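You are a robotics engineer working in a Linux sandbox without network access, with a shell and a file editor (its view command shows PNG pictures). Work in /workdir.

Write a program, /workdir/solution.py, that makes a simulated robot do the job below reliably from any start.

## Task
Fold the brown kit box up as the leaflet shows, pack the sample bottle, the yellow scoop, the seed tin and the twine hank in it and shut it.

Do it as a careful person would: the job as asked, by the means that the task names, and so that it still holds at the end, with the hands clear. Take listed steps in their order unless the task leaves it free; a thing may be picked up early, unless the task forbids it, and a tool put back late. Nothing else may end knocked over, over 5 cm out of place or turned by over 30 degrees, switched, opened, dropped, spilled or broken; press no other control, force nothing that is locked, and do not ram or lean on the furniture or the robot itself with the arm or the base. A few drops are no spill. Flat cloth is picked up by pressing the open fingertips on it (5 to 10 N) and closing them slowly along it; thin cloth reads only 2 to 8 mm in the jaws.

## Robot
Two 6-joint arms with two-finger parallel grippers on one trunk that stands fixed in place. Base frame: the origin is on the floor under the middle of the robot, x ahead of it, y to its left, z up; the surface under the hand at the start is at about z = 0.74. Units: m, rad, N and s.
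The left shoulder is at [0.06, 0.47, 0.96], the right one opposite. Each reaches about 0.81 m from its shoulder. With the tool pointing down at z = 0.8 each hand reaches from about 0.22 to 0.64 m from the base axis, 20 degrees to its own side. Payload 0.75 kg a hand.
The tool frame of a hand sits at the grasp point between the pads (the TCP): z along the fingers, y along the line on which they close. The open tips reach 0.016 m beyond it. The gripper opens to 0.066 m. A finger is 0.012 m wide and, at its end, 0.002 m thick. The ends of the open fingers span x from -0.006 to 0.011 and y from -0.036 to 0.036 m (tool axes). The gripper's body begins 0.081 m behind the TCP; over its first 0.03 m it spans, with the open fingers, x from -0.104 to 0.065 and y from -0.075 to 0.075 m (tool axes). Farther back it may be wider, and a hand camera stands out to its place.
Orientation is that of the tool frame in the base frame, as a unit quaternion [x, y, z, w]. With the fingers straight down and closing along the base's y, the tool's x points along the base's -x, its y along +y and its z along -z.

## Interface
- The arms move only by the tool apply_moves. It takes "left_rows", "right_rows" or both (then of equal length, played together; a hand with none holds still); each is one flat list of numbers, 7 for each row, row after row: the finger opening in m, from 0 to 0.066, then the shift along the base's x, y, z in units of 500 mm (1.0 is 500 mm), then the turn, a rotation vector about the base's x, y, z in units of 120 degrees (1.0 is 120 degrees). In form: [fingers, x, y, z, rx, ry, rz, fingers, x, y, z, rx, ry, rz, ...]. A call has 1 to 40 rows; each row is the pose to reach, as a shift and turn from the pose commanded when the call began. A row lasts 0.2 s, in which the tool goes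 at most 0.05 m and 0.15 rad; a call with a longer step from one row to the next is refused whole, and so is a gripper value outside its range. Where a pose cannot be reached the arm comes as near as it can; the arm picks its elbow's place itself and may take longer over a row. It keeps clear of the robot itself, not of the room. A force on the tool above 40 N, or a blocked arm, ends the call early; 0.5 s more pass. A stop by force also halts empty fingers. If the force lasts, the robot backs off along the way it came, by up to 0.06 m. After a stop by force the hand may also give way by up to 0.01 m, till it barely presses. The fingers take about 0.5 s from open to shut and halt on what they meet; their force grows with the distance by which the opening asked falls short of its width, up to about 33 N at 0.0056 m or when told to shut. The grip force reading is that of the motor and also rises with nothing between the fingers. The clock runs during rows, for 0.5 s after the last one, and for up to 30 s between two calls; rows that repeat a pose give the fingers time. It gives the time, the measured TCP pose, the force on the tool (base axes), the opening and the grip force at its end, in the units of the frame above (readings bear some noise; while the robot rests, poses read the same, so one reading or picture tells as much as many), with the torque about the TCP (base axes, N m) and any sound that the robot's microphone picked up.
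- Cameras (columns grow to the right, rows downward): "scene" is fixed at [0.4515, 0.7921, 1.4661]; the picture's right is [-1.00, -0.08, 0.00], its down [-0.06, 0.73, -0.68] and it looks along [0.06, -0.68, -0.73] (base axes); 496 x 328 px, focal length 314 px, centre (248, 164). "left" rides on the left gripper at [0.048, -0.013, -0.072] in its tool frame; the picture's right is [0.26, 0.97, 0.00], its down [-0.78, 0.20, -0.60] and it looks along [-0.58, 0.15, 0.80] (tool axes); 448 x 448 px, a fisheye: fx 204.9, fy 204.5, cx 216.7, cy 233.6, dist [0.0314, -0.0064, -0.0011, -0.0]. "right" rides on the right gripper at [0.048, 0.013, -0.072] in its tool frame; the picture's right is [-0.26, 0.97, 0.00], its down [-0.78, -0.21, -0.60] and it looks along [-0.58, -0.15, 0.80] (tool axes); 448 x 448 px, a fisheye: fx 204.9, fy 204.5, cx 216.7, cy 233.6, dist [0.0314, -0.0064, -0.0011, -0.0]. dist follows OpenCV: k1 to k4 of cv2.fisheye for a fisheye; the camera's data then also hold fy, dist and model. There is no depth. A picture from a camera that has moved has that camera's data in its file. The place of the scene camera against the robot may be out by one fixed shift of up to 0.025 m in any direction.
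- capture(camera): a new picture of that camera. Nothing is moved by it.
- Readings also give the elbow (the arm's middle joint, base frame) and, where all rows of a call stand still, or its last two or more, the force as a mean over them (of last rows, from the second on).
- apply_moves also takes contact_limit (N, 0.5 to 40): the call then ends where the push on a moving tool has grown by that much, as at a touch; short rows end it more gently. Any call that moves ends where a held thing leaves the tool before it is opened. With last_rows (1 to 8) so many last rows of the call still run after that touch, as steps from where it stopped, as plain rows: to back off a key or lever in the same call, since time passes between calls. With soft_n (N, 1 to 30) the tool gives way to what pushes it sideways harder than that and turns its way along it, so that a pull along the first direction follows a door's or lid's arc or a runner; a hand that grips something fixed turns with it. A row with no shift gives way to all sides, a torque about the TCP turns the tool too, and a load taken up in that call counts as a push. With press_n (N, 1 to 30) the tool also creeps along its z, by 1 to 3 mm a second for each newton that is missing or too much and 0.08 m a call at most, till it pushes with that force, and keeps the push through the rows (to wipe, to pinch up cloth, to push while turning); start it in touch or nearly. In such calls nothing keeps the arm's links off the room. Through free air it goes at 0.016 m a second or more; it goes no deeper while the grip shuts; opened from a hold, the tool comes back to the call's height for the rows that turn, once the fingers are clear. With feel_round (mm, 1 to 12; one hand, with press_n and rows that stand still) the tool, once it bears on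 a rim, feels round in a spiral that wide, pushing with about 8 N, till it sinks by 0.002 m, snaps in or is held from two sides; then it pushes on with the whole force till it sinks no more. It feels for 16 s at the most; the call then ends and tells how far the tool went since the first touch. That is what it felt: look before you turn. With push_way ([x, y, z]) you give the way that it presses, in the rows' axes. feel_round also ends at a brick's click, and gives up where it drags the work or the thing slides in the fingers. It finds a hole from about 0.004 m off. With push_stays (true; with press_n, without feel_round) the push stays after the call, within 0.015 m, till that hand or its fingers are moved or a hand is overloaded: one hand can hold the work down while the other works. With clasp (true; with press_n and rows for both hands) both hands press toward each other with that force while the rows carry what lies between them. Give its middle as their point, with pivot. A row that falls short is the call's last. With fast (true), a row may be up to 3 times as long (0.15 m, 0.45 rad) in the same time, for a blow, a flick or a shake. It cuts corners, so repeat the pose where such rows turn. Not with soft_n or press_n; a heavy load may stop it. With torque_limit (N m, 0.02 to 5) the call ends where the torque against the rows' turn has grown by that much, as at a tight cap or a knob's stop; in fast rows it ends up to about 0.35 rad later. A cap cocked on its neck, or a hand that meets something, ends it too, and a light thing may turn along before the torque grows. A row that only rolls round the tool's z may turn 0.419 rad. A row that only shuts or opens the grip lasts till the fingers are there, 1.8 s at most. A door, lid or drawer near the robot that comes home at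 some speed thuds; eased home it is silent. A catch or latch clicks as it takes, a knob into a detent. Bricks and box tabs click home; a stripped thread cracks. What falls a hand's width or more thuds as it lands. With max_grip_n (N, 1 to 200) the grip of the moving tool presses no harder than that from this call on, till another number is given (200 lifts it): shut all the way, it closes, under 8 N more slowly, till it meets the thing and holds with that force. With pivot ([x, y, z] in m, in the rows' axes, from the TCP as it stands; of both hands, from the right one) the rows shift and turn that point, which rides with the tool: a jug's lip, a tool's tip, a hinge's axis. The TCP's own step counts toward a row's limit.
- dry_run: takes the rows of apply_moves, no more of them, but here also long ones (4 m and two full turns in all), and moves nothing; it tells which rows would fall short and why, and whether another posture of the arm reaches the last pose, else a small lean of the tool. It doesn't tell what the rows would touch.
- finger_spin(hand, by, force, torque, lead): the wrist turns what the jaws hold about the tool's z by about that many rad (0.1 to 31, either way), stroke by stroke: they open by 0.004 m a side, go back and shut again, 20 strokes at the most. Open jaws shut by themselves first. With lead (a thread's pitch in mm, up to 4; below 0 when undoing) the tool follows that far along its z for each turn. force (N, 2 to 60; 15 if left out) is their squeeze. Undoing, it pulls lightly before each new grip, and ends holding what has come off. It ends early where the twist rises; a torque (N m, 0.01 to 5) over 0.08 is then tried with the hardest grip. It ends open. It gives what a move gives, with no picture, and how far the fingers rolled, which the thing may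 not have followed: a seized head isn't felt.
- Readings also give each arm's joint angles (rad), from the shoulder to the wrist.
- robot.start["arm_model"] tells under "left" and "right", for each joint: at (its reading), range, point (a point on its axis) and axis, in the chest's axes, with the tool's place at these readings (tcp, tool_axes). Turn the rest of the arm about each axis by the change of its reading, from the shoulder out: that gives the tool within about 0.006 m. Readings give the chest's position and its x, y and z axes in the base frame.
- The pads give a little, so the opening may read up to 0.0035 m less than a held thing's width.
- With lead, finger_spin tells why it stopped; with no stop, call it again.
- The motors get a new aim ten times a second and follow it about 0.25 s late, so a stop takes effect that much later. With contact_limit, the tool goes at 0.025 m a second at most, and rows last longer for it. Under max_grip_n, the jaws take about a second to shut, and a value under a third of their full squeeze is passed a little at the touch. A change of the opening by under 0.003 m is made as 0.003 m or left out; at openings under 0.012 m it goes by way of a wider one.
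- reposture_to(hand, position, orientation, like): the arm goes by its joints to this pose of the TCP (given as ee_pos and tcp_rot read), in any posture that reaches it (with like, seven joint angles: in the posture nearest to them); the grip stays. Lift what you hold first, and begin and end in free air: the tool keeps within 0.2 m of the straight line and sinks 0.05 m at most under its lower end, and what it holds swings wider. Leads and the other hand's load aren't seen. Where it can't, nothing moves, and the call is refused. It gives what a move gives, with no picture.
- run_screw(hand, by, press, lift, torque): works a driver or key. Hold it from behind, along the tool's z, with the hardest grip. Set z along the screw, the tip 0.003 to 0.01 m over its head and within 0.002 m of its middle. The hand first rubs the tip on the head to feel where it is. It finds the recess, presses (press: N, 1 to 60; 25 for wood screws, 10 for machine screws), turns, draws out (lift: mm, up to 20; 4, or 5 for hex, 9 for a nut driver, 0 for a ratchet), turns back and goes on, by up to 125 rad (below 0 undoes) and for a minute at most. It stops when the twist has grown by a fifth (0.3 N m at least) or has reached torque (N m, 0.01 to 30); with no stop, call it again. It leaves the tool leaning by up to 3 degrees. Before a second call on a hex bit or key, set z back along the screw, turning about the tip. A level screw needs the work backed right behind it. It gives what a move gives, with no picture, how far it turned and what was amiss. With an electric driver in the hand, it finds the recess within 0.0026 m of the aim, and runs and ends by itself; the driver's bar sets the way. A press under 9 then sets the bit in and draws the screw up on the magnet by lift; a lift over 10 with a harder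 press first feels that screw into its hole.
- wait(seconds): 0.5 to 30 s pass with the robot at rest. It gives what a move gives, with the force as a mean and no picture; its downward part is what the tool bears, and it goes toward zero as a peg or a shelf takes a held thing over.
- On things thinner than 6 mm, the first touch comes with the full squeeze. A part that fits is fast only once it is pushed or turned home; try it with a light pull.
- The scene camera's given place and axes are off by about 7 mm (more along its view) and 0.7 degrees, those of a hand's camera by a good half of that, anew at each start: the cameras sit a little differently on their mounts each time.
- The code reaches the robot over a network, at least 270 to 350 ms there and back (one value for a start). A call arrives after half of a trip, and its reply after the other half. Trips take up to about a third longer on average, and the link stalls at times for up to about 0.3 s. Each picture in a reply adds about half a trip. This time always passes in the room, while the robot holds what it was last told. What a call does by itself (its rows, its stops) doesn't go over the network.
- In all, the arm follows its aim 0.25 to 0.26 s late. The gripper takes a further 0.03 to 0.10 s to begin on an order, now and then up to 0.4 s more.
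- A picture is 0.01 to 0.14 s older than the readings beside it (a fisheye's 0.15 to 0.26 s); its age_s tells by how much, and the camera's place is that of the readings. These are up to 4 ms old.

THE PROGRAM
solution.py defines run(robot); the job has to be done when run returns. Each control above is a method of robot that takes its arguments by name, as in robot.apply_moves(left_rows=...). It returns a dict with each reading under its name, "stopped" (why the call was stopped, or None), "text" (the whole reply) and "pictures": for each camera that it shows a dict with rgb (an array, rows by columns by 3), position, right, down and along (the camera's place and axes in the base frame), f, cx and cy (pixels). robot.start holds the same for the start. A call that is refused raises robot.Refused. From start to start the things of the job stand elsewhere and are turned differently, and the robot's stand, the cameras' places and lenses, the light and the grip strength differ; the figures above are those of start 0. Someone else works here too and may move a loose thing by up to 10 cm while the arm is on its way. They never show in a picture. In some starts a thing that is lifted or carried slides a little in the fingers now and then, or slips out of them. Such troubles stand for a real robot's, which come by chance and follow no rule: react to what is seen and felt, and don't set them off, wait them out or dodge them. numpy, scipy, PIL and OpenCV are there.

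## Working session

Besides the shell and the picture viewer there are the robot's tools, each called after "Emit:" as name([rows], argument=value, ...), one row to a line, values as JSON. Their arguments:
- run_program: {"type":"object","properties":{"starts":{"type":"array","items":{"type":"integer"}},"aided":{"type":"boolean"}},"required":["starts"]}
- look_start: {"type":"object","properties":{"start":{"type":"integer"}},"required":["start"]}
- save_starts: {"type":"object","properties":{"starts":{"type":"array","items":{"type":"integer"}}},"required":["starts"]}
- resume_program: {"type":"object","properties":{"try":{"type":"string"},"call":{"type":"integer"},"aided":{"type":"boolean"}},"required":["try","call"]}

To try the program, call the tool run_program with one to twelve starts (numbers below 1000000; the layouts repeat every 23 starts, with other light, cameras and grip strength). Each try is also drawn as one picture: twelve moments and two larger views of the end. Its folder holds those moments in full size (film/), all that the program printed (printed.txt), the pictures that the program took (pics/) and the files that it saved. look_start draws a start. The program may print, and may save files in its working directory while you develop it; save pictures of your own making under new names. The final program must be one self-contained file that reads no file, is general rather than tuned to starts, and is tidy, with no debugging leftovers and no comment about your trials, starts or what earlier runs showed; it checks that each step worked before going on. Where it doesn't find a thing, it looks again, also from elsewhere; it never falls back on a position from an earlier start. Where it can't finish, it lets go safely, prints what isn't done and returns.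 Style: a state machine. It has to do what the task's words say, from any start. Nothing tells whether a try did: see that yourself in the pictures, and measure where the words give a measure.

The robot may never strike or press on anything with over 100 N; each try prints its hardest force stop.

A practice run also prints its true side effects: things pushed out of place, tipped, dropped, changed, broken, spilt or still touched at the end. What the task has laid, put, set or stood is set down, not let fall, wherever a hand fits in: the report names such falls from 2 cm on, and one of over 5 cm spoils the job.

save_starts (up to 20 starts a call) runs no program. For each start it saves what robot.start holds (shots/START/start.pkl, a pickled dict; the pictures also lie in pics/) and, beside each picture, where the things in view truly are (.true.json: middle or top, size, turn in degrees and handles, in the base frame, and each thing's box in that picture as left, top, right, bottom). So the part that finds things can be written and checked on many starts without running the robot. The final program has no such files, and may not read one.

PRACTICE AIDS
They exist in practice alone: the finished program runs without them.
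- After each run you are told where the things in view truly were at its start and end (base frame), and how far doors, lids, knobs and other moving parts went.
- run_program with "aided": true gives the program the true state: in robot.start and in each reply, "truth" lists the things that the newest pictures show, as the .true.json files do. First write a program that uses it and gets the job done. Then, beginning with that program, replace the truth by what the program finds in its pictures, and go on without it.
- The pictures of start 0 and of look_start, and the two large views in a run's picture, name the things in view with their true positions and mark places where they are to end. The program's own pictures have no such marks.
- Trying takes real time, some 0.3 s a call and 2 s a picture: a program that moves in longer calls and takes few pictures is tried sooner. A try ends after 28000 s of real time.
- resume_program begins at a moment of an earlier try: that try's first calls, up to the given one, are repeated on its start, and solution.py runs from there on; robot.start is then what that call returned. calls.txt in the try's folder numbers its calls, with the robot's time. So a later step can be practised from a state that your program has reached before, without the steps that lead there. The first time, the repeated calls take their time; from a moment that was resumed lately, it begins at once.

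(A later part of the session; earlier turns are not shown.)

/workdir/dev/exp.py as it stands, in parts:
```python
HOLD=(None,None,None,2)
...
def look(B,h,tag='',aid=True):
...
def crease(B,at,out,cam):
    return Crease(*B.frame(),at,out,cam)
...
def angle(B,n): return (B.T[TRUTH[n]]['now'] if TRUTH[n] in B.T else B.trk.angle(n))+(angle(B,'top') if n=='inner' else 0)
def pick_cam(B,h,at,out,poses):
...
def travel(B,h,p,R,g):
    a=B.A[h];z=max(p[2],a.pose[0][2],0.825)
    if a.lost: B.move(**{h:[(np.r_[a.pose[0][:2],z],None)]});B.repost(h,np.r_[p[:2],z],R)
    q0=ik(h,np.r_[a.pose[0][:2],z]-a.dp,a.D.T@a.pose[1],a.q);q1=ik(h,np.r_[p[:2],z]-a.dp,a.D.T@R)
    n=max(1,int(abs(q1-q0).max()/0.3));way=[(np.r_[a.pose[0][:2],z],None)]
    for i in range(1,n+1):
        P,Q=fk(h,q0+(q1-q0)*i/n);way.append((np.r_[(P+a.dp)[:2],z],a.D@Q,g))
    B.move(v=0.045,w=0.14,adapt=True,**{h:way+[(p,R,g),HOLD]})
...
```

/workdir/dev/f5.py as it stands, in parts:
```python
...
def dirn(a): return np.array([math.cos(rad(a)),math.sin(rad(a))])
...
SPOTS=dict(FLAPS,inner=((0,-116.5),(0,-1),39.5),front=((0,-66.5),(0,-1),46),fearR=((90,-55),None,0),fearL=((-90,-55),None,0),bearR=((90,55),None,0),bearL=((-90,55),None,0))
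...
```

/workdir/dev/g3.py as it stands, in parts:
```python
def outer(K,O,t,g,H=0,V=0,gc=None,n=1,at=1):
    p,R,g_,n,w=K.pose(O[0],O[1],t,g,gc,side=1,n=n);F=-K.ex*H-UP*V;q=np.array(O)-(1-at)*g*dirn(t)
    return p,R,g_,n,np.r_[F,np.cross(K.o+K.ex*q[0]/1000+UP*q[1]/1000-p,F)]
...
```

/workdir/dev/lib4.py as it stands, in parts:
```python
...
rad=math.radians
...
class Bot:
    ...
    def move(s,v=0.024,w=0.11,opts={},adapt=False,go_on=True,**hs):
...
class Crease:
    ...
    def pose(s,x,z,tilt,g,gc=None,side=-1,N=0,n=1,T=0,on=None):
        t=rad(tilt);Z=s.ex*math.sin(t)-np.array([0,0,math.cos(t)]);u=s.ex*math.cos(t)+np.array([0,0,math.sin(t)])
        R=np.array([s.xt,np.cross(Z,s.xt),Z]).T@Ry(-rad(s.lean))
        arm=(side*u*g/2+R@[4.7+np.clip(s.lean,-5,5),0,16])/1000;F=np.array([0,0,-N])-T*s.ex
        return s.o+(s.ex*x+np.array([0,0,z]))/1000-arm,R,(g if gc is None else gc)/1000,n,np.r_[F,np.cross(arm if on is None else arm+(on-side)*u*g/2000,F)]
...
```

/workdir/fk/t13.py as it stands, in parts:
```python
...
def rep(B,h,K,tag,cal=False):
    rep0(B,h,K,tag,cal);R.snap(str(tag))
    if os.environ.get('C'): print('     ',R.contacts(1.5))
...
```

```bash
cd /workdir && cat dev/fake.py fk/base.py fk/t13.py fk/f.sh
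```

```text
# local replica of the box and the arms; exec'd after lib4.py and trk.py
import mujoco
from scipy.spatial import ConvexHull
CLEN={'front':205,'top':198,'inner':197,'back':205,'lid':193,'flap':180,'side':126.6,'fear':38.5,'bear':38.5,'wing':113}
def fake_xml(mu,mut):
    f=lambda a:' '.join(f'{x:.6g}' for x in np.ravel(a));mesh=''
    def panel(n):
        nonlocal mesh
        parent,at,o,pts=PANELS[n];at=np.array(at,float);P=np.array(pts,float)-at;pa=np.array(PANELS[parent][1],float) if parent else at
        if n[:4] in('base','fron','top','back','lid','side'):
            g=f'<geom name="{n}" type="box" size="{f(np.r_[np.ptp(P,axis=0)/2,1.5]/1000)}" pos="{f(np.r_[(P.max(0)+P.min(0))/2,0]/1000)}"/>'
        else:
            mesh+=f'<mesh name="{n}" vertex="{f([np.r_[p,z]/1000 for p in P for z in (-1.5,1.5)])}"/>';g=f'<geom name="{n}" type="mesh" mesh="{n}"/>'
        if n=='base': g+='<geom name="strip" type="box" size=".1 .0285 .0015" pos="0 -.0285 0" contype="0" conaffinity="4" mass="0"/>'
        if n=='inner': g+=''.join(f'<geom name="tab{k}" type="box" size=".017 .003 .0015" pos="{k*.056} -.041 0" contype="4" conaffinity="0" mass="0"/>' for k in (1,-1))
        j=f'<joint name="{n}" axis="{o[1]} {-o[0]} 0" armature="6e-5" damping="0.004" solreffriction="0.004 1" solimpfriction="0.99 0.999 0.001"/>' if parent else '<freejoint name="base"/>'
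        return f'<body name="{n}" pos="{f(np.r_[at-pa,0]/1000)}">{j}{g}'+''.join(panel(c) for c in NAMES if PANELS[c][0]==n)+'</body>'
    box=panel('base');arms=act=eq=''
    for k in (1,-1):
        v=[(x,y*k,16) for x in(-.4,9.8) for y in (0,2)]+[(x,2.9*k,-39) for x in(-20,30)]+[(x,25*k,-44) for x in(-8,17)]+[(x,y*k,-70) for x in(-15,25) for y in (8,30)]
        mesh+=f'<mesh name="fin{k}" vertex="{f(np.array(v)/1000)}"/>'
    for h in SH:
        s=SG[h];ax=[(0,0,s),(0,1,0),(0,1,0),(0,0,s),(0,1,0),(0,0,s)];pos=[SH[h],(0,0,0),(.0596,0,.3),(0,0,.3),(0,0,0),(0,0,0)];a=''
        for i in range(6):
            a+=f'<body pos="{f(pos[i])}" gravcomp="1"><inertial pos="0 0 .05" mass=".3" diaginertia=".001 .001 .001"/><joint name="{h}{i}" axis="{f(ax[i])}" armature="{KJ[i]*0.002}" damping="{KJ[i]*0.1}" frictionloss="{FRIC[i]}" solimpfriction="0.99 0.999 0.001"/>'
            act+=f'<position name="{h}{i}" joint="{h}{i}" kp="{KJ[i]}"/>'
        a+=f'<body name="{h}" pos="0 0 .1997" gravcomp="1"><geom name="{h}body" type="box" size=".03 .076 .02" pos="0 0 -.101" mass=".01" contype="{2+8*(h=='left')}" conaffinity="{1+8*(h!='left')}"/><geom name="{h}cambody" type="box" size=".0845 .028 .022" pos="-.0195 0 -.099" mass=".01" contype="{2+8*(h=='left')}" conaffinity="{1+8*(h!='left')}"/>'
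        for k in (1,-1):
            a+=f'<body gravcomp="1"><joint name="{h}f{k}" type="slide" axis="0 {k} 0" armature="1" damping="200" range="0 .033" solreflimit="0.004 1"/><geom name="{h}f{k}" type="mesh" mesh="fin{k}" mass=".05" contype="2" conaffinity="1" priority="1" friction="{mut}"/></body>'
            act+=f'<position name="{h}f{k}" joint="{h}f{k}" kp="6600" forcerange="-33 33"/>'
        eq+=f'<joint joint1="{h}f1" joint2="{h}f-1" solref="0.004 1" solimp="0.99 0.999 0.001"/>';arms+=a+'</body>'*7
    return f'''<mujoco><compiler angle="radian"/><option timestep="0.002" integrator="implicitfast" cone="elliptic" impratio="10" iterations="30" tolerance="1e-7"/>
<default><geom density="170" friction="{mu}" solref="0.004 1" solimp="0.98 0.995 0.001"/></default><asset>{mesh}</asset>
<worldbody><geom name="table" type="plane" size="2 2 .1" pos="0 0 .74"/>{box}{arms}</worldbody><equality>{eq}</equality><actuator>{act}</actuator></mujoco>'''
class Fake:
    def __init__(s,c=(0.44,0.35),yaw=156,sets={},mu=0.6,mut=0.75,M=1.3,grip=30,hands={},seed=0,film=0,k={},click=False):
        s.m=m=mujoco.MjModel.from_xml_string(fake_xml(mu,mut));s.d=d=mujoco.MjData(m);s.rng=np.random.default_rng(seed);s.gs=grip;s.cap=200;s.film=film;s.frames=[];s.next=0
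        s.J=np.array([m.joint(n).id for n in NAMES[1:]]);s.Q=m.jnt_qposadr[s.J];s.V=m.jnt_dofadr[s.J];s.M0=np.array([CLEN[n.rstrip('LR')]*M/1000*k.get(n,1) for n in NAMES[1:]])
        s.rest=np.array([sets.get(n,sets.get(n.rstrip('LR'),0.)) for n in NAMES[1:]],float);d.qpos[s.Q]=np.radians(s.rest+[sets.get(n.rstrip('LR')+'+',0) for n in NAMES[1:]]);m.dof_frictionloss[s.V]=0.07*s.M0
        d.qpos[:7]=[c[0],c[1],0.7415,math.cos(rad(yaw/2)),0,0,math.sin(rad(yaw/2))];s.A={};s.hard=0;s.stops=0;s.clicked=False;s.peak=s.rest.copy()
        for h in SH:
            p,R=hands.get(h,(np.array([0.38,0.25*-SG[h],0.95]),DOWN));q=ik(h,p,R);i=m.joint(h+'0');a=m.actuator(h+'0').id
            s.A[h]=dict(q=slice(i.qposadr[0],i.qposadr[0]+6),f=i.qposadr[0]+6,a=a,qc=q-sag(h,q),g=0.066);A=s.A[h];A['cmd']=fk(h,A['qc'])
            d.qpos[A['q']]=q;d.qpos[A['f']:A['f']+2]=0.033
        goal=s.rest.copy();k=IDX['front']-1
        if click:
            s.clicked=True
            for n in('front','top','inner'): d.qpos[s.Q[IDX[n]-1]]=math.pi/2
        elif goal[k]:
            d.qpos[s.Q[k]]=0
            for f in np.linspace(0,1,25): s.rest=goal.copy();s.rest[k]*=f;s.run(0.02)
        s.run(0.4);s.start=s.reply()
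    def creases(s):
        th=np.degrees(s.d.qpos[s.Q]);s.peak=np.maximum(s.peak,th);s.rest=np.minimum(np.maximum(s.rest,np.minimum(0.58*th-6.5,th-11.2)),np.where(th<0,np.maximum(0.58*th+6.5,th+11.2),th+13))
        span=np.where(th>s.rest,np.maximum((s.rest+6.5)/0.58-s.rest,11.2),np.maximum(((abs(s.rest)+6.5)/0.58-abs(s.rest))*np.where(s.rest<0,1,0.6),13))
        s.m.jnt_stiffness[s.J]=s.M0/np.radians(span);s.m.qpos_spring[s.Q]=np.radians(s.rest)
        if s.clicked:
            for n in('front','top','inner'): s.m.jnt_stiffness[s.J[IDX[n]-1]]=4;s.m.qpos_spring[s.Q[IDX[n]-1]]=math.pi/2
        else:
            t=s.tab()
            if max(abs(th[IDX[n]-1]-90) for n in('front','top','inner'))<6: s.clicked=True
    def tab(s):
        b,i=s.d.body('base'),s.d.body('inner');return b.xmat.reshape(3,3)[:,1:].T@(i.xpos+i.xmat.reshape(3,3)@[0,-.042,0]-b.xpos)*1000+[0,1.5]
    def wrench(s,h):
        A=s.A[h];q=s.d.qpos[A['q']];return np.linalg.solve(jac(h,q).T,-KJ*(s.d.ctrl[A['a']:A['a']+6]-q-0.1*s.d.qvel[A['q'].start-1:A['q'].stop-1])-bias(q))
    def run(s,T,to={},watch=False):
        n=max(1,round(T/0.02));d=s.d;st={h:s.A[h]['qc']+sag(h,s.A[h]['qc']) for h in SH};en={h:to[h]+sag(h,to[h]) if h in to else st[h] for h in SH}
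        for i in range(1,n+1):
            for h,A in s.A.items():
                d.ctrl[A['a']:A['a']+6]=st[h]+(en[h]-st[h])*i/n;d.ctrl[A['a']+6:A['a']+8]=A['g']/2
                F=min(s.gs,A.get('cap',200));s.m.actuator_forcerange[A['a']+6:A['a']+8]=[-F,33]
            for k in (0,1): s.creases();mujoco.mj_step(s.m,d,5)
            if s.film and d.time>=s.next: s.next=d.time+s.film;s.snap()
        for h in to: s.A[h]['qc']=to[h]
        return watch and max(np.linalg.norm(s.wrench(h)[:3]) for h in to)>40
    def angles(s): return dict(zip(NAMES[1:],np.degrees(s.d.qpos[s.Q])))
    def reply(s,stop=None):
        d=s.d;r=dict(clock=round(d.time,1),stopped=stop,text='stopped '+stop if stop else 'clock')
        for h,A in s.A.items():
            q=d.qpos[A['q']].copy();p,R=fk(h,q);w=s.wrench(h)
            r.update({h+'_ee_pos':p,h+'_joint angles':np.insert(q,2,0),h+'_contact_force':w[:3],h+'_moment':w[3:]+np.cross(0.1997*R[:,2],w[:3]),h+'_gripper_width':round(float(d.qpos[A['f']]*2),4),h+'_grasp_force':round(float(max(0,-d.actuator_force[A['a']+6])),1)})
        R=d.body('base').xmat.reshape(3,3)
        r['truth']=[dict(name='brown kit box',centre=list(d.qpos[:3]),yaw=math.degrees(math.atan2(R[1,0],R[0,0])),tilt=round(math.degrees(math.acos(min(1,R[2,2])))))]+[dict(name=TRUTH[n],now=round(float(a),1)) for n,a in s.angles().items()]
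        r['pictures']={c:None for c in('left','right','scene')};return r
    def capture(s,camera): s.run(0.2);return s.reply()
    def wait(s,seconds): s.run(seconds);return s.reply()
    def reposture_to(s,hand,position,orientation,like=None):
        R=Rot.from_quat(orientation).as_matrix();q=ik(hand,position,R);s.run(1.5,{hand:q});s.A[hand]['cmd']=(np.array(position),R);s.run(0.5);return s.reply()
    def apply_moves(s,left_rows=None,right_rows=None,max_grip_n=None,**k):
        rows={h:np.reshape(x,(-1,7)) for h,x in (('left',left_rows),('right',right_rows)) if x is not None};base={h:s.A[h]['cmd'] for h in rows};stop=None
        for i in range(len(next(iter(rows.values())))):
            to={}
            for h,x in rows.items():
                A=s.A[h];A['cmd']=(base[h][0]+x[i,1:4]*0.5,mat(x[i,4:]*rad(120))@base[h][1]);q=ik(h,*A['cmd'],A['qc']);to[h]=A['qc'] if q is None else q
                if max_grip_n: A['cap']=max_grip_n
                dg=x[i,0]-A['g']
                if abs(dg)>=0.0015: A['g']+=np.sign(dg)*max(abs(dg),0.003)
            if s.run(0.2,to,True):
                stop=f'in row {i+1}: the force on the tool passed its limit';s.stops+=1;print('   STOP',s.contacts(),[s.wrench(h)[:3].round() for h in rows],s.d.qpos[s.A['left']['q']].round(2))
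                for h in rows: A=s.A[h];q=s.d.qpos[A['q']].copy();A['qc']=q-sag(h,q);A['cmd']=fk(h,A['qc'])
                break
        s.run(0.5);return s.reply(stop)
    def contacts(s,least=0.8):
        out={};f=np.zeros(6)
        for i,c in enumerate(s.d.contact):
            mujoco.mj_contactForce(s.m,s.d,i,f);k='-'.join(s.m.geom(g).name.replace('left','L').replace('right','R') for g in c.geom);out[k]=out.get(k,0)+f[0]
        return ' '.join(f'{k}:{v:.0f}' for k,v in out.items() if v>least and 'table' not in k)
    def snap(s,tag=''):
        b=s.d.body('base');s.frames.append((tag or f'{s.d.time:.1f}',s.d.geom_xpos.copy(),s.d.geom_xmat.copy(),b.xpos.copy(),b.xmat.copy()))
    def sheet(s,views,W=6,S=260,frames=None,name='v/f.png'):
        m=s.m;shapes={}
        for g in range(1,m.ngeom):
            if m.geom(g).name.endswith('body'): continue
            if m.geom_type[g]==6: V=np.array([(x,y,z) for x in(-1,1) for y in(-1,1) for z in(-1,1)])*m.geom_size[g]
            else: k=m.geom_dataid[g];V=m.mesh_vert[m.mesh_vertadr[k]:m.mesh_vertadr[k]+m.mesh_vertnum[k]].astype(float)
            shapes[g]=(V,ConvexHull(V))
        ims=[];yy,xx=np.mgrid[:S,:S]
        for tag,P,Rm,c,Rb in (frames or s.frames):
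            for at,az,el,span in views:
                Rb=Rb.reshape(3,3);y=math.atan2(Rb[1,0],Rb[0,0]);o=np.r_[c[:2],.74]+Rz(y)@np.array(at)/1000;e=Rz(y+rad(az))@[math.cos(rad(el)),0,math.sin(rad(el))];r=unit(np.cross(UP,e));C=np.array([r,-np.cross(e,r),e])
                im=np.full((S,S,3),235,np.uint8);Z=np.full((S,S),-1e9);ID=np.zeros((S,S),np.int32)
                for g,(V,H) in shapes.items():
                    R=C@Rm[g].reshape(3,3);X=(V@R.T+C@(P[g]-o))*1000*S/span+[S/2,S/2,0];n=m.geom(g).name
                    col=np.array((90,90,90) if n[:4] in('left','righ') else {'fear':(60,190,60),'bear':(60,190,60),'top':(40,40,230),'inne':(230,140,60),'wing':(200,60,200),'flap':(40,200,220)}.get(n[:4],(90,140,190)))
                    for t,eqn in zip(H.simplices,H.equations):
                        N=R@eqn[:3]
                        if N[2]<0.004: continue
                        mk=np.zeros((S,S),np.uint8);cv2.fillConvexPoly(mk,np.round(X[t,:2]*16).astype(np.int32),1,8,4);z=np.clip(X[t[0],2]-(N[0]*(xx-X[t[0],0])+N[1]*(yy-X[t[0],1]))/N[2],X[t,2].min(),X[t,2].max());ok=(mk>0)&(z>Z)
                        if el==0 and n[:4] in('side',) and az in(0,180): continue
                        Z[ok]=z[ok];im[ok]=col*(0.62+0.38*abs(N@[0.35,-0.6,0.72]));ID[ok]=g
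                im[(ID!=np.roll(ID,1,0))|(ID!=np.roll(ID,1,1))]//=2;cv2.putText(im,str(tag),(2,12),0,0.45,(0,0,0),1);im[-1]=0;im[:,-1]=0;ims.append(im)
        while len(ims)%W: ims.append(ims[0]*0)
        cv2.imwrite('/workdir/'+name,np.vstack([np.hstack(ims[i:i+W]) for i in range(0,len(ims),W)]))
def fake_look(B,h,tag='',aid=True):
    B.cap(h,str(tag));T=B.trk;b=B.T['brown kit box'];T.x[:3]=b['centre'][0]*1000,b['centre'][1]*1000,740;T.x[5]=b['yaw']
    for n,w in TRUTH.items(): T.x[6+IDX[n]]=B.T[w]['now']
    return 200,0.9
import os,sys,time
os.chdir('/workdir/fk')
def load(*files):
    G={'__name__':'x'}
    for f in ('lib4','trk')+files+('fake',): exec(compile(open(f'/workdir/dev/{f}.py').read(),f,'exec'),G)
    G['look']=G['fake_look'];G['LOGF']=sys.stdout;return {k:v for k,v in G.items() if not k.startswith('__')}
from base import *
globals().update(load('exp','f5','g1','g3','g4','g5','g6','g7','h3'));G=do_fold.__globals__;G['DETF']=open('det.txt','w')
A=eval('dict('+(sys.argv[1] if len(sys.argv)>1 else '')+')');o=A.pop('o',{});sets={'side':87,'fear':87,'bear':-15};sets.update(A.pop('sets',{}));go=A.pop('go',0)
R=Fake(sets=sets,**A);B=Bot(R);B.said={};rep0=rep
def rep(B,h,K,tag,cal=False):
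    rep0(B,h,K,tag,cal);R.snap(str(tag))
    if os.environ.get('C'): print('     ',R.contacts(1.5))
G['rep']=rep;B.cap('scene');B.repost('left',np.array([0.45,0.36,0.92]),DOWN);rep(B,'left',None,'top',1);pin(B,(0,250,3),N=13);twist_inner(B,**o)
print('peak',{n:round(R.peak[IDX[n]-1]) for n in('top','inner')},'rest',{n:round(R.rest[IDX[n]-1]) for n in('top','inner')})
if go:
    do_fold(B,'front',N=13,TT=9);K,_=roll(B,STEPS=ST);seat(B,K);print('clicked',R.clicked)
R.sheet([((0,-100,30),0,0,160)],W=5,S=250)
cut -c1-160 | sed 's/ s[i][RL]=[0-9.]*//g; s/ [fb]e[RL]=[0-9.]*//g;s/ wi[RL]=[0-9.]*//g; s/ fro=[0-9.]*//;s/ top=[0-9.]*//;s/ inn=[0-9.]*//'
```

```bash
cd /workdir && ls runs | tail -30 | tr '\n' ' '; echo; cat runs/048_start17/out.txt | cut -c1-220 | tail -28; echo; cat runs/049_start9/out.txt | cut -c1-200 | tail -22
```

```text
039_start6 040_start0 041_start17 042_start17 043_start17 044_start0 045_start17 046_start17 047_start17 048_start17 049_start0 049_start12 049_start3 049_start9 050_start0 051_start0 052_start0 053_start0 054_start0 055_start0 056_start0 057_start0 058_start0 059_start0 060_start0 061_start0 062_start0 063_start0 064_start0 065_start0 
box 443,339,1 155 t1 
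pin (161, 0.8797814207650273) [-0. -1. -3.] 17:1,-2,19 r0.64
  ! row 11 (left hand): the force on the tool passed its limit  13
inner psi70 r0.43 0 A>38 7 B>62 22 Z>140 = 78 in 55s
front psi74 r0.42 0 A>43 14 Z>83 = 42 in 34s
roll box 444,333,1 154 t0 fro=42.2 top=73.5 inn=4.5 siR=87.9 feR=85.2 beR=-26.0 siL=83.9 feL=85.4 beL=-8.5
up H7 V2 [[-66.5, 31.9], [-0.6, 31.7]] 19:7,-2,0 g 65.9 0.3 box 444,333,2 154 t1 fro=90.7 top=68.6 bac=1.0 siR=87.4 feR=92.7 siL=84.2 feL=99.7 
  H5 V0 [[-67.0, 34.2], [-1.1, 33.9]] 18:6,-2,3 g 65.9 0.4 box 444,333,3 154 t2 bac=1.7 feR=92.6 
tilt H5 V0 [[-41.0, 84.0], [1.5, 33.6]] 16:5,4,1 g 65.9 0.2 box 446,332,5 154 t4 bac=4.1 
  H4 V-1 [[-40.3, 86.2], [1.4, 35.2]] 5:8,-7,-1 g 65.9 0.1 box 446,332,7 154 t5 fro=90.1 bac=4.3 feR=91.8 feL=98.7 
over H4 V-1 [[-25.6, 70.1], [-0.1, 39.2]] 13:4,-0,2 g 40.0 0.8 box 446,331,13 154 t9 fro=88.8 top=68.4 lid=3.6 siR=87.6 feR=89.6 siL=85.0 feL=95.4 
90 H1 V3 [[-37.5, 44.0], [4.0, 32.0]] 19:2,-2,-0 g 43.2 0.4 box 446,332,1 154 t0 fro=89.3 top=89.0 inn=5.9 siR=89.0 feR=89.8 siL=89.1 feL=96.5 
  H-0 V0 [[-36.8, 45.5], [4.7, 33.5]] 10:-3,8,-2 g 43.2 0.3 box 446,332,1 154 t1 fro=88.3 top=89.1 feR=89.5 siL=88.9 feL=95.0 
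115 H-1 V4 [[-34.0, 34.6], [3.2, 32.7]] 13:-1,1,7 g 37.3 0.5 box 446,332,0 154 t0 fro=87.3 top=98.4 inn=16.4 siR=90.3 feR=89.6 siL=90.2 feL=90.2 
  H-1 V4 [[-34.0, 34.6], [3.3, 32.7]] 10:-3,4,6 g 37.3 0.7 box 446,332,0 154 t0 top=98.5 feR=89.4 siL=90.3 feL=90.1 
140 H-0 V4 [[-26.4, 23.9], [1.4, 25.2]] 13:-1,-1,7 g 27.8 1.8 box 446,332,0 154 t0 fro=88.4 top=98.3 inn=55.9 siR=90.4 feR=89.6 feL=89.7 
  H-1 V4 [[-25.6, 20.0], [1.1, 21.4]] 9:-2,-3,2 g 26.7 4.7 box 446,332,0 154 t0 fro=88.3 top=98.0 inn=49.7 feR=89.5 feL=89.5 
160 H-0 V2 [[-19.0, 19.8], [0.7, 20.5]] 24:-2,7,12 g 19.7 17.7 box 446,332,0 154 t0 fro=88.5 top=97.6 inn=59.9 
  H-1 V3 [[-18.8, 19.7], [0.9, 20.4]] 24:-3,4,14 g 19.7 17.3 box 446,332,0 154 t0 top=97.5 inn=60.2 
180 H-1 V1 [[-18.2, 20.0], [1.0, 20.5]] 33:-8,9,20 g 19.2 31.2 box 448,331,0 153 t0 top=96.6 inn=61.4 
  H-1 V5 [[-17.9, 19.9], [1.0, 20.4]] 36:-9,9,23 g 18.9 30.4 box 448,331,0 153 t0 top=96.0 inn=62.2 
free  9:-1,-0,-0 g 34.6 0.0 box 448,331,1 153 t0 fro=51.8 top=73.8 inn=34.3 siR=90.3 feR=87.4 siL=84.4 feL=85.4 (102, 0.96)

calls 261.0
inner psi68 r0.44 0 A>36 4 B>44 8 B>53! 16 B>66! 24 Z>137 = 74 in 80s
box 451,343,1 155 t0 top=72.8 inn=1.4 siR=86.1 feR=85.4 siL=86.8 feL=85.4
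  ! row 2 (left hand): the force on the tool passed its limit a 20
front psi74 r0.42 0 A>41 14 Z>84 = 67 in 30s
roll box 451,343,1 155 t0 fro=40.5 top=73.4 siR=85.9 feR=85.3 beR=-9.6 siL=86.0 feL=85.4 beL=-12.2
up H7 V2 [[-74.8, 37.2], [-8.9, 36.5]] 10:2,4,5 g 65.9 0.1 box 451,343,0 155 t0 fro=50.7 top=127.4 inn=4.3 siR=75.5 feR=146.3 siL=75.9 feL=146.6 
  H10 V3 [[-82.4, 37.6], [-16.5, 36.4]] 6:0,7,5 g 65.9 0.1 box 451,343,0 155 t0 fro=51.8 top=126.7 inn=4.6 siR=75.0 feR=146.5 siL=75.4 feL=146.9 
tilt H10 V3 [[-59.2, 86.7], [-18.3, 35.3]] 13:1,-2,3 g 65.7 0.1 box 451,343,0 155 t0 fro=46.6 top=128.8 inn=5.3 siR=71.8 feR=139.0 siL=72.2 feL=139.4 
  H13 V2 [[-60.9, 88.7], [-20.6, 36.8]] 9:7,-5,1 g 65.7 0.1 box 451,343,0 155 t0 fro=46.4 top=126.8 inn=5.1 feR=137.7 siL=72.1 feL=138.0 
over H13 V2 [[-49.4, 68.7], [-25.6, 37.5]] 16:1,-0,3 g 39.3 0.1 box 451,343,0 155 t0 fro=35.7 top=126.9 siR=71.6 feR=122.1 siL=71.9 feL=122.4 
90 H10 V6 [[-60.7, 37.8], [-22.1, 27.5]] 15:-1,0,-1 g 39.9 0.1 box 451,343,1 155 t0 fro=31.9 top=73.7 inn=1.3 feR=85.4 feL=85.5 
  H13 V2 [[-66.2, 40.5], [-27.6, 30.4]] 9:-4,10,-3 g 39.9 0.0 box 451,343,1 155 t0 top=73.6 feL=85.4 
115 H12 V6 [[-63.9, 22.9], [-24.0, 22.0]] 14:-1,1,1 g 39.9 0.0 box 451,343,0 155 t0  
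  H15 V2 [[-69.2, 27.7], [-29.3, 26.9]] 12:-0,3,-0 g 39.9 0.0 box 451,343,0 155 t0  
140 H16 V2 [[-61.8, 15.8], [-33.8, 18.4]] 6:0,1,0 g 28.1 0.1 box 451,343,1 155 t0  
  H19 V-1 [[-66.7, 15.5], [-38.7, 18.1]] 4:-1,7,-3 g 28.1 0.1 box 451,343,1 155 t0  
160 H20 V-3 [[-57.2, 16.3], [-41.7, 18.0]] 6:-1,0,-1 g 15.6 0.0 box 451,343,1 155 t0  
  H23 V-3 [[-61.2, 15.6], [-45.7, 17.3]] 5:1,-1,-0 g 15.6 0.2 box 451,343,1 155 t0  
180 H23 V-5 [[-50.7, 15.9], [-50.7, 15.9]] 11:0,-1,-0 g 0.0 22.5 box 451,343,1 155 t0  
  H26 V-4 [[-54.0, 13.1], [-54.0, 13.1]] 9:2,-4,1 g 0.0 22.7 box 451,343,1 155 t0  
free  8:0,-1,1 g 16.1 0.0 box 451,343,0 155 t0  (54, 0.96)
```

```bash
cd /workdir && cat runs/049_start3/out.txt | cut -c1-170 | tail -23 | grep -v '^  H'; echo; cat runs/049_start0/out.txt | cut -c1-170 | tail -23 | grep -v '^  H'; cat runs/052_start0/out.txt | cut -c1-150 | tail -9
```

```text
box 436,344,1 157 t0  222.0
pin (136, 0.9006622516556292) [-1. -1. -2.] 21:5,13,17 r0.65
fearR -0>154/158 side 90 (2.3, 13.4) 13:-2,-0,0 = box 436,344,1 157 t0 siR=80.9 feR=84.8 in 25s
fearL -14>157/158 side 90 (2.3, 13.7) 17:-2,-5,1 = box 441,343,1 156 t1 fro=1.2 feL=80.4 beL=-14.5 in 23s
calls 278.5
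inner psi69 r0.43 0 A>36 6 B>49 14 B>77 28 Z>153 = 81 in 66s
box 439,343,1 156 t0 top=6.0 inn=75.0 siR=80.8
front psi75 r0.41 0 A>40 12 B>59 23 Z>96 = 50 in 46s
roll box 437,343,1 157 t0 fro=49.7 top=6.3 inn=75.2 siR=78.6 feR=84.8 siL=75.8 feL=85.1 beL=-14.5
up H7 V2 [[-67.1, 34.3], [-1.0, 33.7]] 17:9,1,2 g 66.1 2.8 box 437,343,2 157 t1 fro=93.2 top=6.0 inn=74.5 bac=1.5 siR=77.7 feR=104.9 siL=75.9 feL=102.7 
tilt H4 V1 [[-44.4, 86.1], [-2.5, 36.0]] 14:3,0,1 g 65.4 1.1 box 437,343,9 157 t5 fro=84.5 lid=2.4 feR=88.1 siL=76.0 feL=87.9 
over H5 V1 [[-29.8, 67.7], [-4.5, 36.9]] 12:5,-1,2 g 39.9 0.8 box 437,343,12 157 t7 fro=86.9 top=5.9 lid=3.7 siR=77.6 siL=76.7 feL=88.7 
90 H2 V5 [[-36.3, 49.5], [0.2, 32.5]] 11:-0,5,2 g 40.3 1.0 box 437,343,2 157 t1 fro=90.2 top=7.1 inn=84.6 feR=90.6 siL=77.0 feL=90.7 
115 H-0 V7 [[-31.0, 44.4], [1.8, 38.1]] 11:-4,10,15 g 33.4 2.1 box 437,343,0 157 t0 fro=89.4 top=7.8 inn=95.5 siR=78.5 feR=89.4 siL=78.4 feL=89.4 
140 H-0 V9 [[-28.8, 38.3], [1.1, 36.4]] 25:-5,15,28 g 30.0 11.6 box 437,343,0 157 t0 fro=89.6 top=11.5 inn=107.3 siR=80.7 feR=89.5 siL=80.7 feL=89.5 
  ! row 3 (left hand): the force on the tool passed its limit a 3
160 H-0 V11 [[-17.9, 30.5], [0.3, 30.1]] 4:1,4,2 g 18.2 13.3 box 437,343,1 157 t0 fro=90.5 top=23.5 inn=125.3 siR=85.7 siL=85.7 feL=89.9 
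free  8:0,0,0 g 34.2 0.1 box 437,343,1 157 t0 fro=51.7 top=9.6 inn=75.6 feR=84.8 siL=85.9 feL=85.2 (146, 0.85)

calls 249.0
  ! row 11 (left hand): the force on the tool passed its limit  12
  ! row 13 (left hand): the force on the tool passed its limit  13
inner psi68 r0.44 0 A>38 10 B>61 22 Z>61! 22 Z>87! 50 Z>156 = 79 in 82s
box 449,342,1 154 t0 top=31.4 inn=47.7 siR=86.7 feR=83.4 feL=83.1
front psi73 r0.42 0 A>40 12 Z>76 = 34 in 33s
roll box 446,343,1 155 t0 fro=34.0 top=32.1 inn=47.8 siR=84.9 feR=83.5 beR=-12.7 siL=86.6 feL=84.2 beL=-26.5
up H7 V2 [[-65.2, 36.4], [0.8, 36.1]] 19:10,-0,2 g 66.0 0.2 box 446,343,3 155 t2 fro=90.7 top=32.0 bac=1.8 siR=84.0 feR=92.2 siL=85.7 feL=93.3 
tilt H5 V3 [[-43.1, 84.1], [-0.8, 33.5]] 13:4,-0,1 g 66.0 0.6 box 447,342,8 154 t5 fro=90.6 lid=1.5 feR=92.1 feL=91.1 
over H4 V1 [[-26.4, 68.7], [-1.1, 37.9]] 12:4,-1,2 g 39.8 1.1 box 447,341,13 154 t8 fro=86.0 top=31.9 inn=47.7 lid=3.6 siR=84.3 feR=88.9 feL=89.0 
90 H1 V5 [[-33.5, 48.9], [3.1, 33.3]] 17:2,-0,1 g 39.8 1.3 box 447,342,2 154 t2 fro=90.0 top=38.6 inn=55.7 feR=91.7 feL=90.7 
115 H-2 V7 [[-29.7, 34.3], [5.4, 28.3]] 14:-1,0,4 g 35.6 0.5 box 447,342,0 154 t0 fro=86.8 top=50.4 inn=70.8 feR=89.1 feL=89.2 
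140 H-1 V5 [[-21.0, 23.6], [3.3, 22.1]] 9:3,4,9 g 24.4 4.4 box 447,342,0 154 t0 fro=88.5 top=59.0 inn=88.6 siR=86.5 feR=89.8 siL=86.5 feL=89.8 
160 H-0 V1 [[-14.3, 18.5], [0.9, 18.4]] 8:3,-4,7 g 15.2 3.4 box 447,340,1 154 t0 fro=89.1 top=59.1 inn=108.5 siR=87.8 feR=89.5 siL=87.9 feL=89.5 
180 H-1 V-1 [[-7.7, 17.8], [0.9, 18.1]] 10:-2,2,5 g 8.6 13.5 box 449,340,0 154 t0 fro=90.5 top=62.6 inn=117.0 feR=89.9 feL=89.9 
free  8:-0,-0,1 g 23.6 1.4 box 453,344,27 155 t11 fro=77.5 top=40.4 inn=84.0 lid=3.2 fla=2.6 siR=87.7 feR=88.3 feL=88.4 (68, 0.91)
tilt [[-13.4, 16.9], [38.1, 57.2]] 13:-13,0,2 g 66.0 0.7 box 444,342,2 155 t1 top=60.0 inn=119.4 
yaw [[-12.3, 16.0], [-7.2, 59.2]] 17:-9,11,2 g 65.8 0.5 box 444,343,2 155 t1 fla=1.0 
V6 [[-12.6, 14.8], [-7.5, 49.1]] 16:-10,-6,9 g 66.0 0.3 box 444,343,2 155 t1 top=60.5 inn=118.9 
V13 [[-12.5, 14.1], [-7.4, 48.4]] 20:-9,1,20 g 66.0 0.9 box 444,343,2 155 t1 fro=90.2 top=66.6 inn=113.3 siR=88.0 feR=89.7 siL=88.0 feL=89.7 
  ! heard: click, click 6
V20 [[-12.2, 12.7], [-8.0, 46.7]] 31:-11,-2,31 g 66.0 0.9 box 444,343,1 155 t1 fro=89.5 top=81.1 inn=99.4 siR=88.7 feR=89.5 siL=88.7 feL=89.5 
V26 [[-12.3, 12.4], [-8.3, 46.1]] 38:-9,1,38 g 66.0 0.6 box 444,343,1 155 t0 top=84.8 inn=95.8 siR=88.8 siL=88.8 
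off [[-40.2, 15.3], [-34.9, 58.2]] 16:-0,0,0 g 65.8 0.0 box 444,343,1 155 t1 fro=89.3 top=85.1 inn=93.9 siR=88.9 siL=88.9 
up [[-39.2, 76.5], [-32.7, 98.8]] 16:0,1,1 g 65.8 0.0 box 444,343,1 155 t1  
```

```bash
cd /workdir && cat > dev/h3.py <<'EOF'
def twist_inner(B,h='left',N=24,H=0,top=140,s=10,s1=10):
    at,out,L=SPOTS['inner'];cam=pick_cam(B,h,at,out,[(40,40,-45,40),(14,17,-45,10),(0,23,0,0),(-15,15,50,0)]);K=crease(B,at,out,cam);th0=angle(B,'inner');o=np.array([-0.7,4.5]);x=L*math.cos(rad(th0))
    def held(th,g=0,N=0,M=0,n=1,up=0,H=0):
        c=o+(np.interp(th,[45,90],[s,s1])+up)*dirn(th);p,R,g,n,_=K.pose(c[0],c[1],th-90,g,side=0,n=n);F=-UP*N+K.ex*H
        return p,R,g,n,np.r_[F,np.cross(K.o-p,F)+M*np.cross(K.ex,UP)]
    travel(B,h,*outer(K,(x+10,45),-45,40)[:3]);look(B,h,'twist');K=crease(B,at,out,cam);O=o+20*dirn(45)+6*dirn(-45);O2=o+s*dirn(45)+4*dirn(-45)
    B.move(v=0.012,opts=dict(max_grip_n=28),**{h:[outer(K,(x+10,45),-45,40),outer(K,(x+10,9),-45,40),outer(K,(x-6,9),-45,40),outer(K,O,-45,40,1),outer(K,O,-45,14,1,n=3),outer(K,O2,-45,12,1,n=2),held(45,n=2),HOLD]});rep(B,h,K,'grip')
    ths=np.linspace(45,top,15);B.move(**{h:[held(45,0,N,0.1,4,H=H)]+[held(t,0,N,0.2,H=H) for t in ths[1:8]]+[HOLD]});rep(B,h,K,'half')
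    B.move(**{h:[held(t,0,N,0.2,H=H) for t in ths[8:]]+[HOLD]});rep(B,h,K,'full')
    B.move(opts=dict(max_grip_n=200),**{h:[held(t,0,N*(t-80)/80,0.2*(t-80)/60) for t in np.linspace(top,80,8)]+[held(80,30,n=3),held(80,30,up=55),HOLD]});rep(B,h,None,'free',1)
EOF
cd fk; for o in "N=24,H=0" "N=20,H=8" "N=24,H=6,s=6,s1=4"; do echo "== $o"; python t13.py "sets={'top':27},k={'top':.85,'inner':1.15},o=dict($o)" 2>&1 | cut -c1-150 | sed 's/ s[i][RL]=[0-9.]*//g; s/ [fb]e[RL]=[-0-9.]*//g' | tail -5; done
```

```text
== N=24,H=0
grip [[2.3, 12.2], [4.3, 10.2]] 9:3,-6,-1 g 2.8 9.3 box 440,350,0 155 t0 fro=1.6 top=36.9 inn=3.1 
half [[-7.3, 6.6], [-4.1, 6.7]] 16:-0,-3,17 g 3.2 10.5 box 440,350,0 156 t0 top=80.5 inn=8.5 
full [[-10.6, 4.4], [-8.7, 6.6]] 21:1,-1,20 g 2.9 9.7 box 439,350,0 156 t0 top=128.4 inn=7.9 
free  8:0,0,0 g 30.0 0.0 box 439,350,0 156 t0 top=71.1 (200, 0.9)
peak {'top': 129, 'inner': 11} rest {'top': 68, 'inner': 0}
== N=20,H=8
grip [[2.3, 12.2], [4.3, 10.2]] 9:3,-6,-1 g 2.8 9.3 box 440,350,0 155 t0 fro=1.6 top=36.9 inn=3.1 
half [[-3.6, 11.2], [0.2, 11.4]] 16:-7,-2,16 g 3.8 12.6 box 440,350,0 155 t0 top=55.8 inn=32.0 
full [[-8.3, 5.6], [-5.8, 8.5]] 17:-5,-3,15 g 3.8 12.6 box 440,350,0 155 t0 top=101.3 inn=35.3 
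free  8:0,0,0 g 30.0 0.0 box 439,351,0 156 t0 top=56.3 inn=21.2 (200, 0.9)
peak {'top': 104, 'inner': 46} rest {'top': 54, 'inner': 20}
== N=24,H=6,s=6,s1=4
grip [[-0.3, 9.7], [1.6, 7.7]] 8:4,-6,-1 g 2.8 9.2 box 440,350,0 155 t0 fro=1.4 top=37.0 inn=3.2 
half [[-4.3, 7.2], [-1.1, 7.3]] 20:-6,-2,22 g 3.2 10.5 box 440,350,0 155 t0 top=56.4 inn=32.9 
full [[-8.6, 4.3], [-6.1, 7.3]] 25:-8,-0,23 g 4.0 13.2 box 440,350,0 155 t0 top=109.2 inn=27.7 
free  8:0,0,0 g 30.0 0.0 box 440,350,0 155 t0 top=59.7 inn=15.1 (200, 0.9)
peak {'top': 110, 'inner': 36} rest {'top': 57, 'inner': 14}
```

```bash
cd /workdir/fk; for o in "N=14,H=14,s=14,s1=12" "N=14,H=18,s=14,s1=12" "N=10,H=16,s=18,s1=16"; do echo "== $o"; python t13.py "sets={'top':27},k={'top':.85,'inner':1.15},o=dict($o)" 2>&1 | cut -c1-150 | sed 's/ s[i][RL]=[0-9.]*//g; s/ [fb]e[RL]=[-0-9.]*//g' | tail -4; done
```

```text
== N=14,H=14,s=14,s1=12
half [[-1.7, 16.5], [4.7, 16.8]] 15:-12,-1,13 g 6.4 21.1 box 440,351,0 156 t0 top=53.6 inn=29.0 
full [[-4.8, 8.7], [-2.9, 10.9]] 13:-9,-3,10 g 2.9 9.5 box 440,352,0 156 t0 top=56.8 inn=80.1 
free  8:0,0,0 g 30.0 0.0 box 439,352,0 156 t0 top=33.3 inn=41.9 (200, 0.9)
peak {'top': 66, 'inner': 80} rest {'top': 32, 'inner': 40}
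== N=14,H=18,s=14,s1=12
half [[1.0, 16.8], [8.3, 17.2]] 17:-15,-0,13 g 7.3 24.0 box 440,353,0 156 t0 top=51.1 inn=29.9 
full [[-1.1, 7.8], [0.7, 10.1]] 14:-10,-3,9 g 2.9 9.5 box 440,355,0 156 t0 top=55.8 inn=81.2 
free  8:0,0,0 g 30.0 0.0 box 440,354,0 156 t0 top=34.2 inn=42.3 (200, 0.9)
peak {'top': 67, 'inner': 82} rest {'top': 33, 'inner': 41}
== N=10,H=16,s=18,s1=16
half [[3.2, 20.7], [10.9, 21.2]] 13:-12,-0,9 g 7.7 25.4 box 440,355,0 156 t0 top=55.6 inn=23.0 
full [[-7.0, 14.7], [-4.5, 17.8]] 16:-11,0,10 g 4.0 13.1 box 440,355,0 156 t0 top=56.4 inn=78.4 
free  8:0,0,0 g 30.0 0.0 box 440,355,0 156 t0 top=32.4 inn=41.0 (200, 0.9)
peak {'top': 64, 'inner': 79} rest {'top': 31, 'inner': 39}
```

```bash
cd /workdir/fk; for o in "N=20,H=17,s=8,s1=6" "N=22,H=20,s=12,s1=8"; do for s in 27 18; do echo "== $o $s"; python t13.py "sets={'top':$s},k={'top':.85,'inner':1.15},o=dict($o)" 2>&1 | cut -c1-150 | sed 's/ s[i][RL]=[0-9.]*//g; s/ [fb]e[RL]=[-0-9.]*//g' | tail -5 | grep -v free; done; done
```

```text
== N=20,H=17,s=8,s1=6 27
grip [[1.0, 10.9], [2.9, 8.9]] 8:4,-7,-1 g 2.8 9.2 box 440,350,0 155 t0 fro=1.5 top=37.0 inn=3.1 
half [[-1.8, 9.7], [3.4, 9.9]] 21:-16,-1,18 g 5.2 17.1 box 440,351,0 155 t0 top=48.1 inn=37.8 
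full [[-2.1, 6.7], [-0.2, 9.0]] 23:-13,-1,18 g 2.9 9.7 box 441,352,0 156 t0 top=53.3 inn=83.8 
peak {'top': 59, 'inner': 84} rest {'top': 28, 'inner': 42}
== N=20,H=17,s=8,s1=6 18
grip [[1.7, 12.5], [3.7, 10.4]] 17:-1,1,1 g 2.9 9.6 box 440,350,0 155 t0 fro=3.1 top=33.0 inn=5.6 
half [[-0.9, 9.6], [4.5, 9.9]] 21:-15,-1,18 g 5.4 17.8 box 440,351,0 156 t0 top=35.4 inn=50.0 
full [[-1.9, 6.4], [-0.1, 8.6]] 23:-13,-1,18 g 2.9 9.6 box 440,352,0 156 t0 top=46.8 inn=90.4 
peak {'top': 51, 'inner': 90} rest {'top': 23, 'inner': 46}
== N=22,H=20,s=12,s1=8 27
grip [[3.6, 13.7], [5.6, 11.6]] 10:3,-5,-1 g 2.9 9.5 box 440,350,0 155 t0 fro=1.8 top=36.9 inn=2.9 
half [[0.0, 13.6], [7.0, 13.9]] 25:-18,-0,22 g 7.0 23.2 box 441,352,0 156 t0 top=45.5 inn=36.7 
full [[-0.8, 6.7], [1.1, 8.9]] 24:-14,-2,19 g 2.9 9.7 box 441,353,0 156 t0 top=52.3 inn=84.9 
peak {'top': 61, 'inner': 85} rest {'top': 29, 'inner': 43}
== N=22,H=20,s=12,s1=8 18
grip [[3.6, 14.7], [5.7, 12.7]] 17:-1,0,0 g 2.9 9.6 box 440,350,0 155 t0 fro=3.8 top=32.3 inn=5.5 
half [[0.9, 12.5], [7.8, 12.8]] 24:-17,-1,21 g 6.9 22.7 box 440,352,0 156 t0 top=33.9 inn=48.6 
full [[-0.5, 6.4], [1.4, 8.6]] 24:-14,-1,19 g 2.9 9.6 box 440,353,0 156 t0 top=46.8 inn=90.3 
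peak {'top': 53, 'inner': 90} rest {'top': 24, 'inner': 46}
```

```bash
cd /workdir/fk; (python t13.py "sets={'top':22},k={'top':.85,'inner':1.15},o=dict(N=18,H=16,s=10,s1=7,top=143),go=1" > a.txt 2>&1 &) ; python t13.py "sets={'inner':22},k={'top':1.15,'inner':.85},o=dict(N=18,H=16,s=10,s1=7,top=143),go=1" > b.txt 2>&1; sleep 3; for f in a b; do cut -c1-170 $f.txt | sed 's/ s[i][RL]=[0-9.]*//g; s/ [fb]e[RL]=[-0-9.]*//g; s/ box [0-9,]* [0-9]*//' | grep -v '^  H' | tail -n +6; done
```

```text
peak {'top': 60, 'inner': 87} rest {'top': 29, 'inner': 44}
front psi74 r0.41 0 A>37 16 Z>76 = 39 in 26s
roll t0 fro=38.7 top=29.7 inn=44.5
up H7 V2 [[-62.0, 38.3], [4.0, 38.4]] 15:7,2,5 g 66.0 0.0 t0 fro=86.6 top=29.8 inn=44.3 
tilt H7 V4 [[-37.7, 84.6], [4.9, 34.2]] 11:8,-1,2 g 66.0 0.0 t0 fro=82.8 top=29.2 
over H9 V2 [[-25.5, 66.6], [0.4, 35.4]] 12:8,-0,2 g 40.5 1.8 t1 fro=89.5 inn=44.2 
90 H6 V6 [[-36.9, 49.0], [0.3, 33.0]] 19:5,-1,3 g 40.5 1.7 t0 fro=90.2 top=41.0 inn=53.0 
115 H4 V8 [[-36.3, 36.3], [0.7, 30.7]] 15:3,0,7 g 37.4 1.2 t0 fro=89.3 top=52.9 inn=62.9 
140 H4 V7 [[-25.9, 25.5], [2.0, 24.9]] 14:4,-0,8 g 27.9 6.0 t0 fro=85.8 top=64.8 inn=77.8 
160 H5 V5 [[-17.2, 23.5], [1.1, 22.9]] 21:4,5,11 g 18.3 13.2 t0 fro=87.4 top=68.2 inn=91.9 
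180 H5 V6 [[-12.9, 20.7], [0.6, 20.2]] 22:3,4,12 g 13.5 28.2 t0 fro=88.2 top=76.0 inn=95.1 
open [[-15.5, 17.6], [50.5, 17.3]] 10:-9,-0,2 g 66.0 0.0 t1 fro=87.8 top=80.0 inn=86.5 bac=-1.1 
tilt [[-15.6, 17.5], [35.7, 58.0]] 9:-8,1,2 g 66.0 0.0 t1 fro=87.9 top=81.1 inn=85.2 
yaw [[-19.1, 16.5], [-13.6, 59.5]] 9:-8,1,2 g 65.9 0.0 t1 top=81.2 inn=85.3 bac=-1.0 
V6 [[-19.2, 15.0], [-14.2, 49.0]] 10:-8,0,7 g 65.7 0.0 t0 top=81.3 
V13 [[-19.6, 13.1], [-15.4, 46.5]] 13:-8,2,13 g 65.4 0.0 t0 top=81.4 
V20 [[-21.1, 5.3], [-17.8, 38.3]] 14:-8,1,13 g 65.3 0.0 t0 top=80.7 inn=85.8 
V26 [[-20.9, 5.3], [-18.4, 37.7]] 20:-8,1,20 g 64.7 0.0 t0 top=80.8 inn=86.0 
off [[-42.8, 13.3], [-37.6, 56.7]] 16:-0,-0,-0 g 66.0 0.0 t0 fro=45.1 top=39.4 inn=48.9 
up [[-42.5, 75.3], [-36.1, 97.8]] 16:0,0,0 g 66.0 0.0 t0 fro=45.3 top=39.8 inn=49.1 
clicked False
peak {'top': 14, 'inner': 127} rest {'top': 2, 'inner': 67}
front psi74 r0.41 0 A>38 16 Z>72! = 37 in 25s
roll t0 fro=36.3 top=1.9 inn=70.3
up H7 V2 [[-62.6, 38.5], [3.4, 38.7]] 15:7,1,4 g 66.0 0.0 t0 fro=87.0 top=2.2 inn=69.7 
tilt H7 V4 [[-37.4, 84.7], [5.2, 34.3]] 11:8,-1,2 g 66.0 0.0 t0 fro=82.2 top=1.9 inn=69.2 
over H9 V2 [[-25.6, 66.6], [0.3, 35.4]] 12:8,-0,2 g 40.5 1.8 t1 fro=89.7 inn=68.9 
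90 H6 V6 [[-36.3, 50.2], [0.3, 33.0]] 19:5,-1,3 g 40.5 1.6 t0 fro=90.3 top=5.4 inn=88.8 
115 H4 V8 [[-36.4, 36.0], [0.4, 30.4]] 15:3,0,6 g 37.3 1.0 t0 fro=89.7 top=8.3 inn=108.2 
140 H3 V7 [[-26.2, 25.4], [1.3, 24.8]] 14:3,-0,8 g 27.5 4.7 t0 fro=87.5 top=10.5 inn=129.4 
160 H4 V5 [[-18.6, 24.0], [0.0, 23.3]] 23:2,6,11 g 18.6 14.0 t0 fro=90.4 top=12.1 inn=140.6 
180 H3 V6 [[-10.8, 20.8], [0.1, 20.5]] 21:0,3,12 g 10.9 19.5 t0 fro=90.8 top=36.8 inn=136.5 
open [[-12.7, 16.6], [53.3, 16.3]] 10:-9,-0,1 g 66.0 0.0 t1 fro=90.4 top=37.6 inn=131.6 bac=-1.0 
tilt [[-13.0, 16.7], [38.4, 57.1]] 9:-9,1,2 g 66.0 0.0 t1 inn=131.1 bac=-1.1 
yaw [[-16.4, 15.8], [-10.8, 58.7]] 9:-8,1,1 g 65.9 0.0 t1 inn=130.9 
V6 [[-15.5, 13.7], [-10.5, 47.9]] 10:-8,-0,6 g 65.8 0.0 t0 top=39.5 inn=130.8 
V13 [[-15.4, 11.6], [-11.3, 45.1]] 12:-8,1,11 g 65.5 0.0 t0 fro=90.5 top=40.2 
V20 [[-16.1, 5.4], [-12.7, 38.5]] 14:-7,0,13 g 65.2 0.0 t0 fro=90.4 top=38.5 inn=131.3 
V26 [[-16.0, 5.3], [-13.7, 37.8]] 19:-8,1,20 g 64.6 0.0 t0 top=38.4 inn=131.2 
off [[-39.4, 13.5], [-34.1, 56.8]] 16:-0,-0,-0 g 66.0 0.0 t0 fro=45.5 top=19.0 inn=77.9 
up [[-38.9, 75.5], [-32.6, 98.0]] 16:0,0,0 g 66.0 0.0 t0 fro=45.7 top=19.3 inn=77.8 
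clicked False
```

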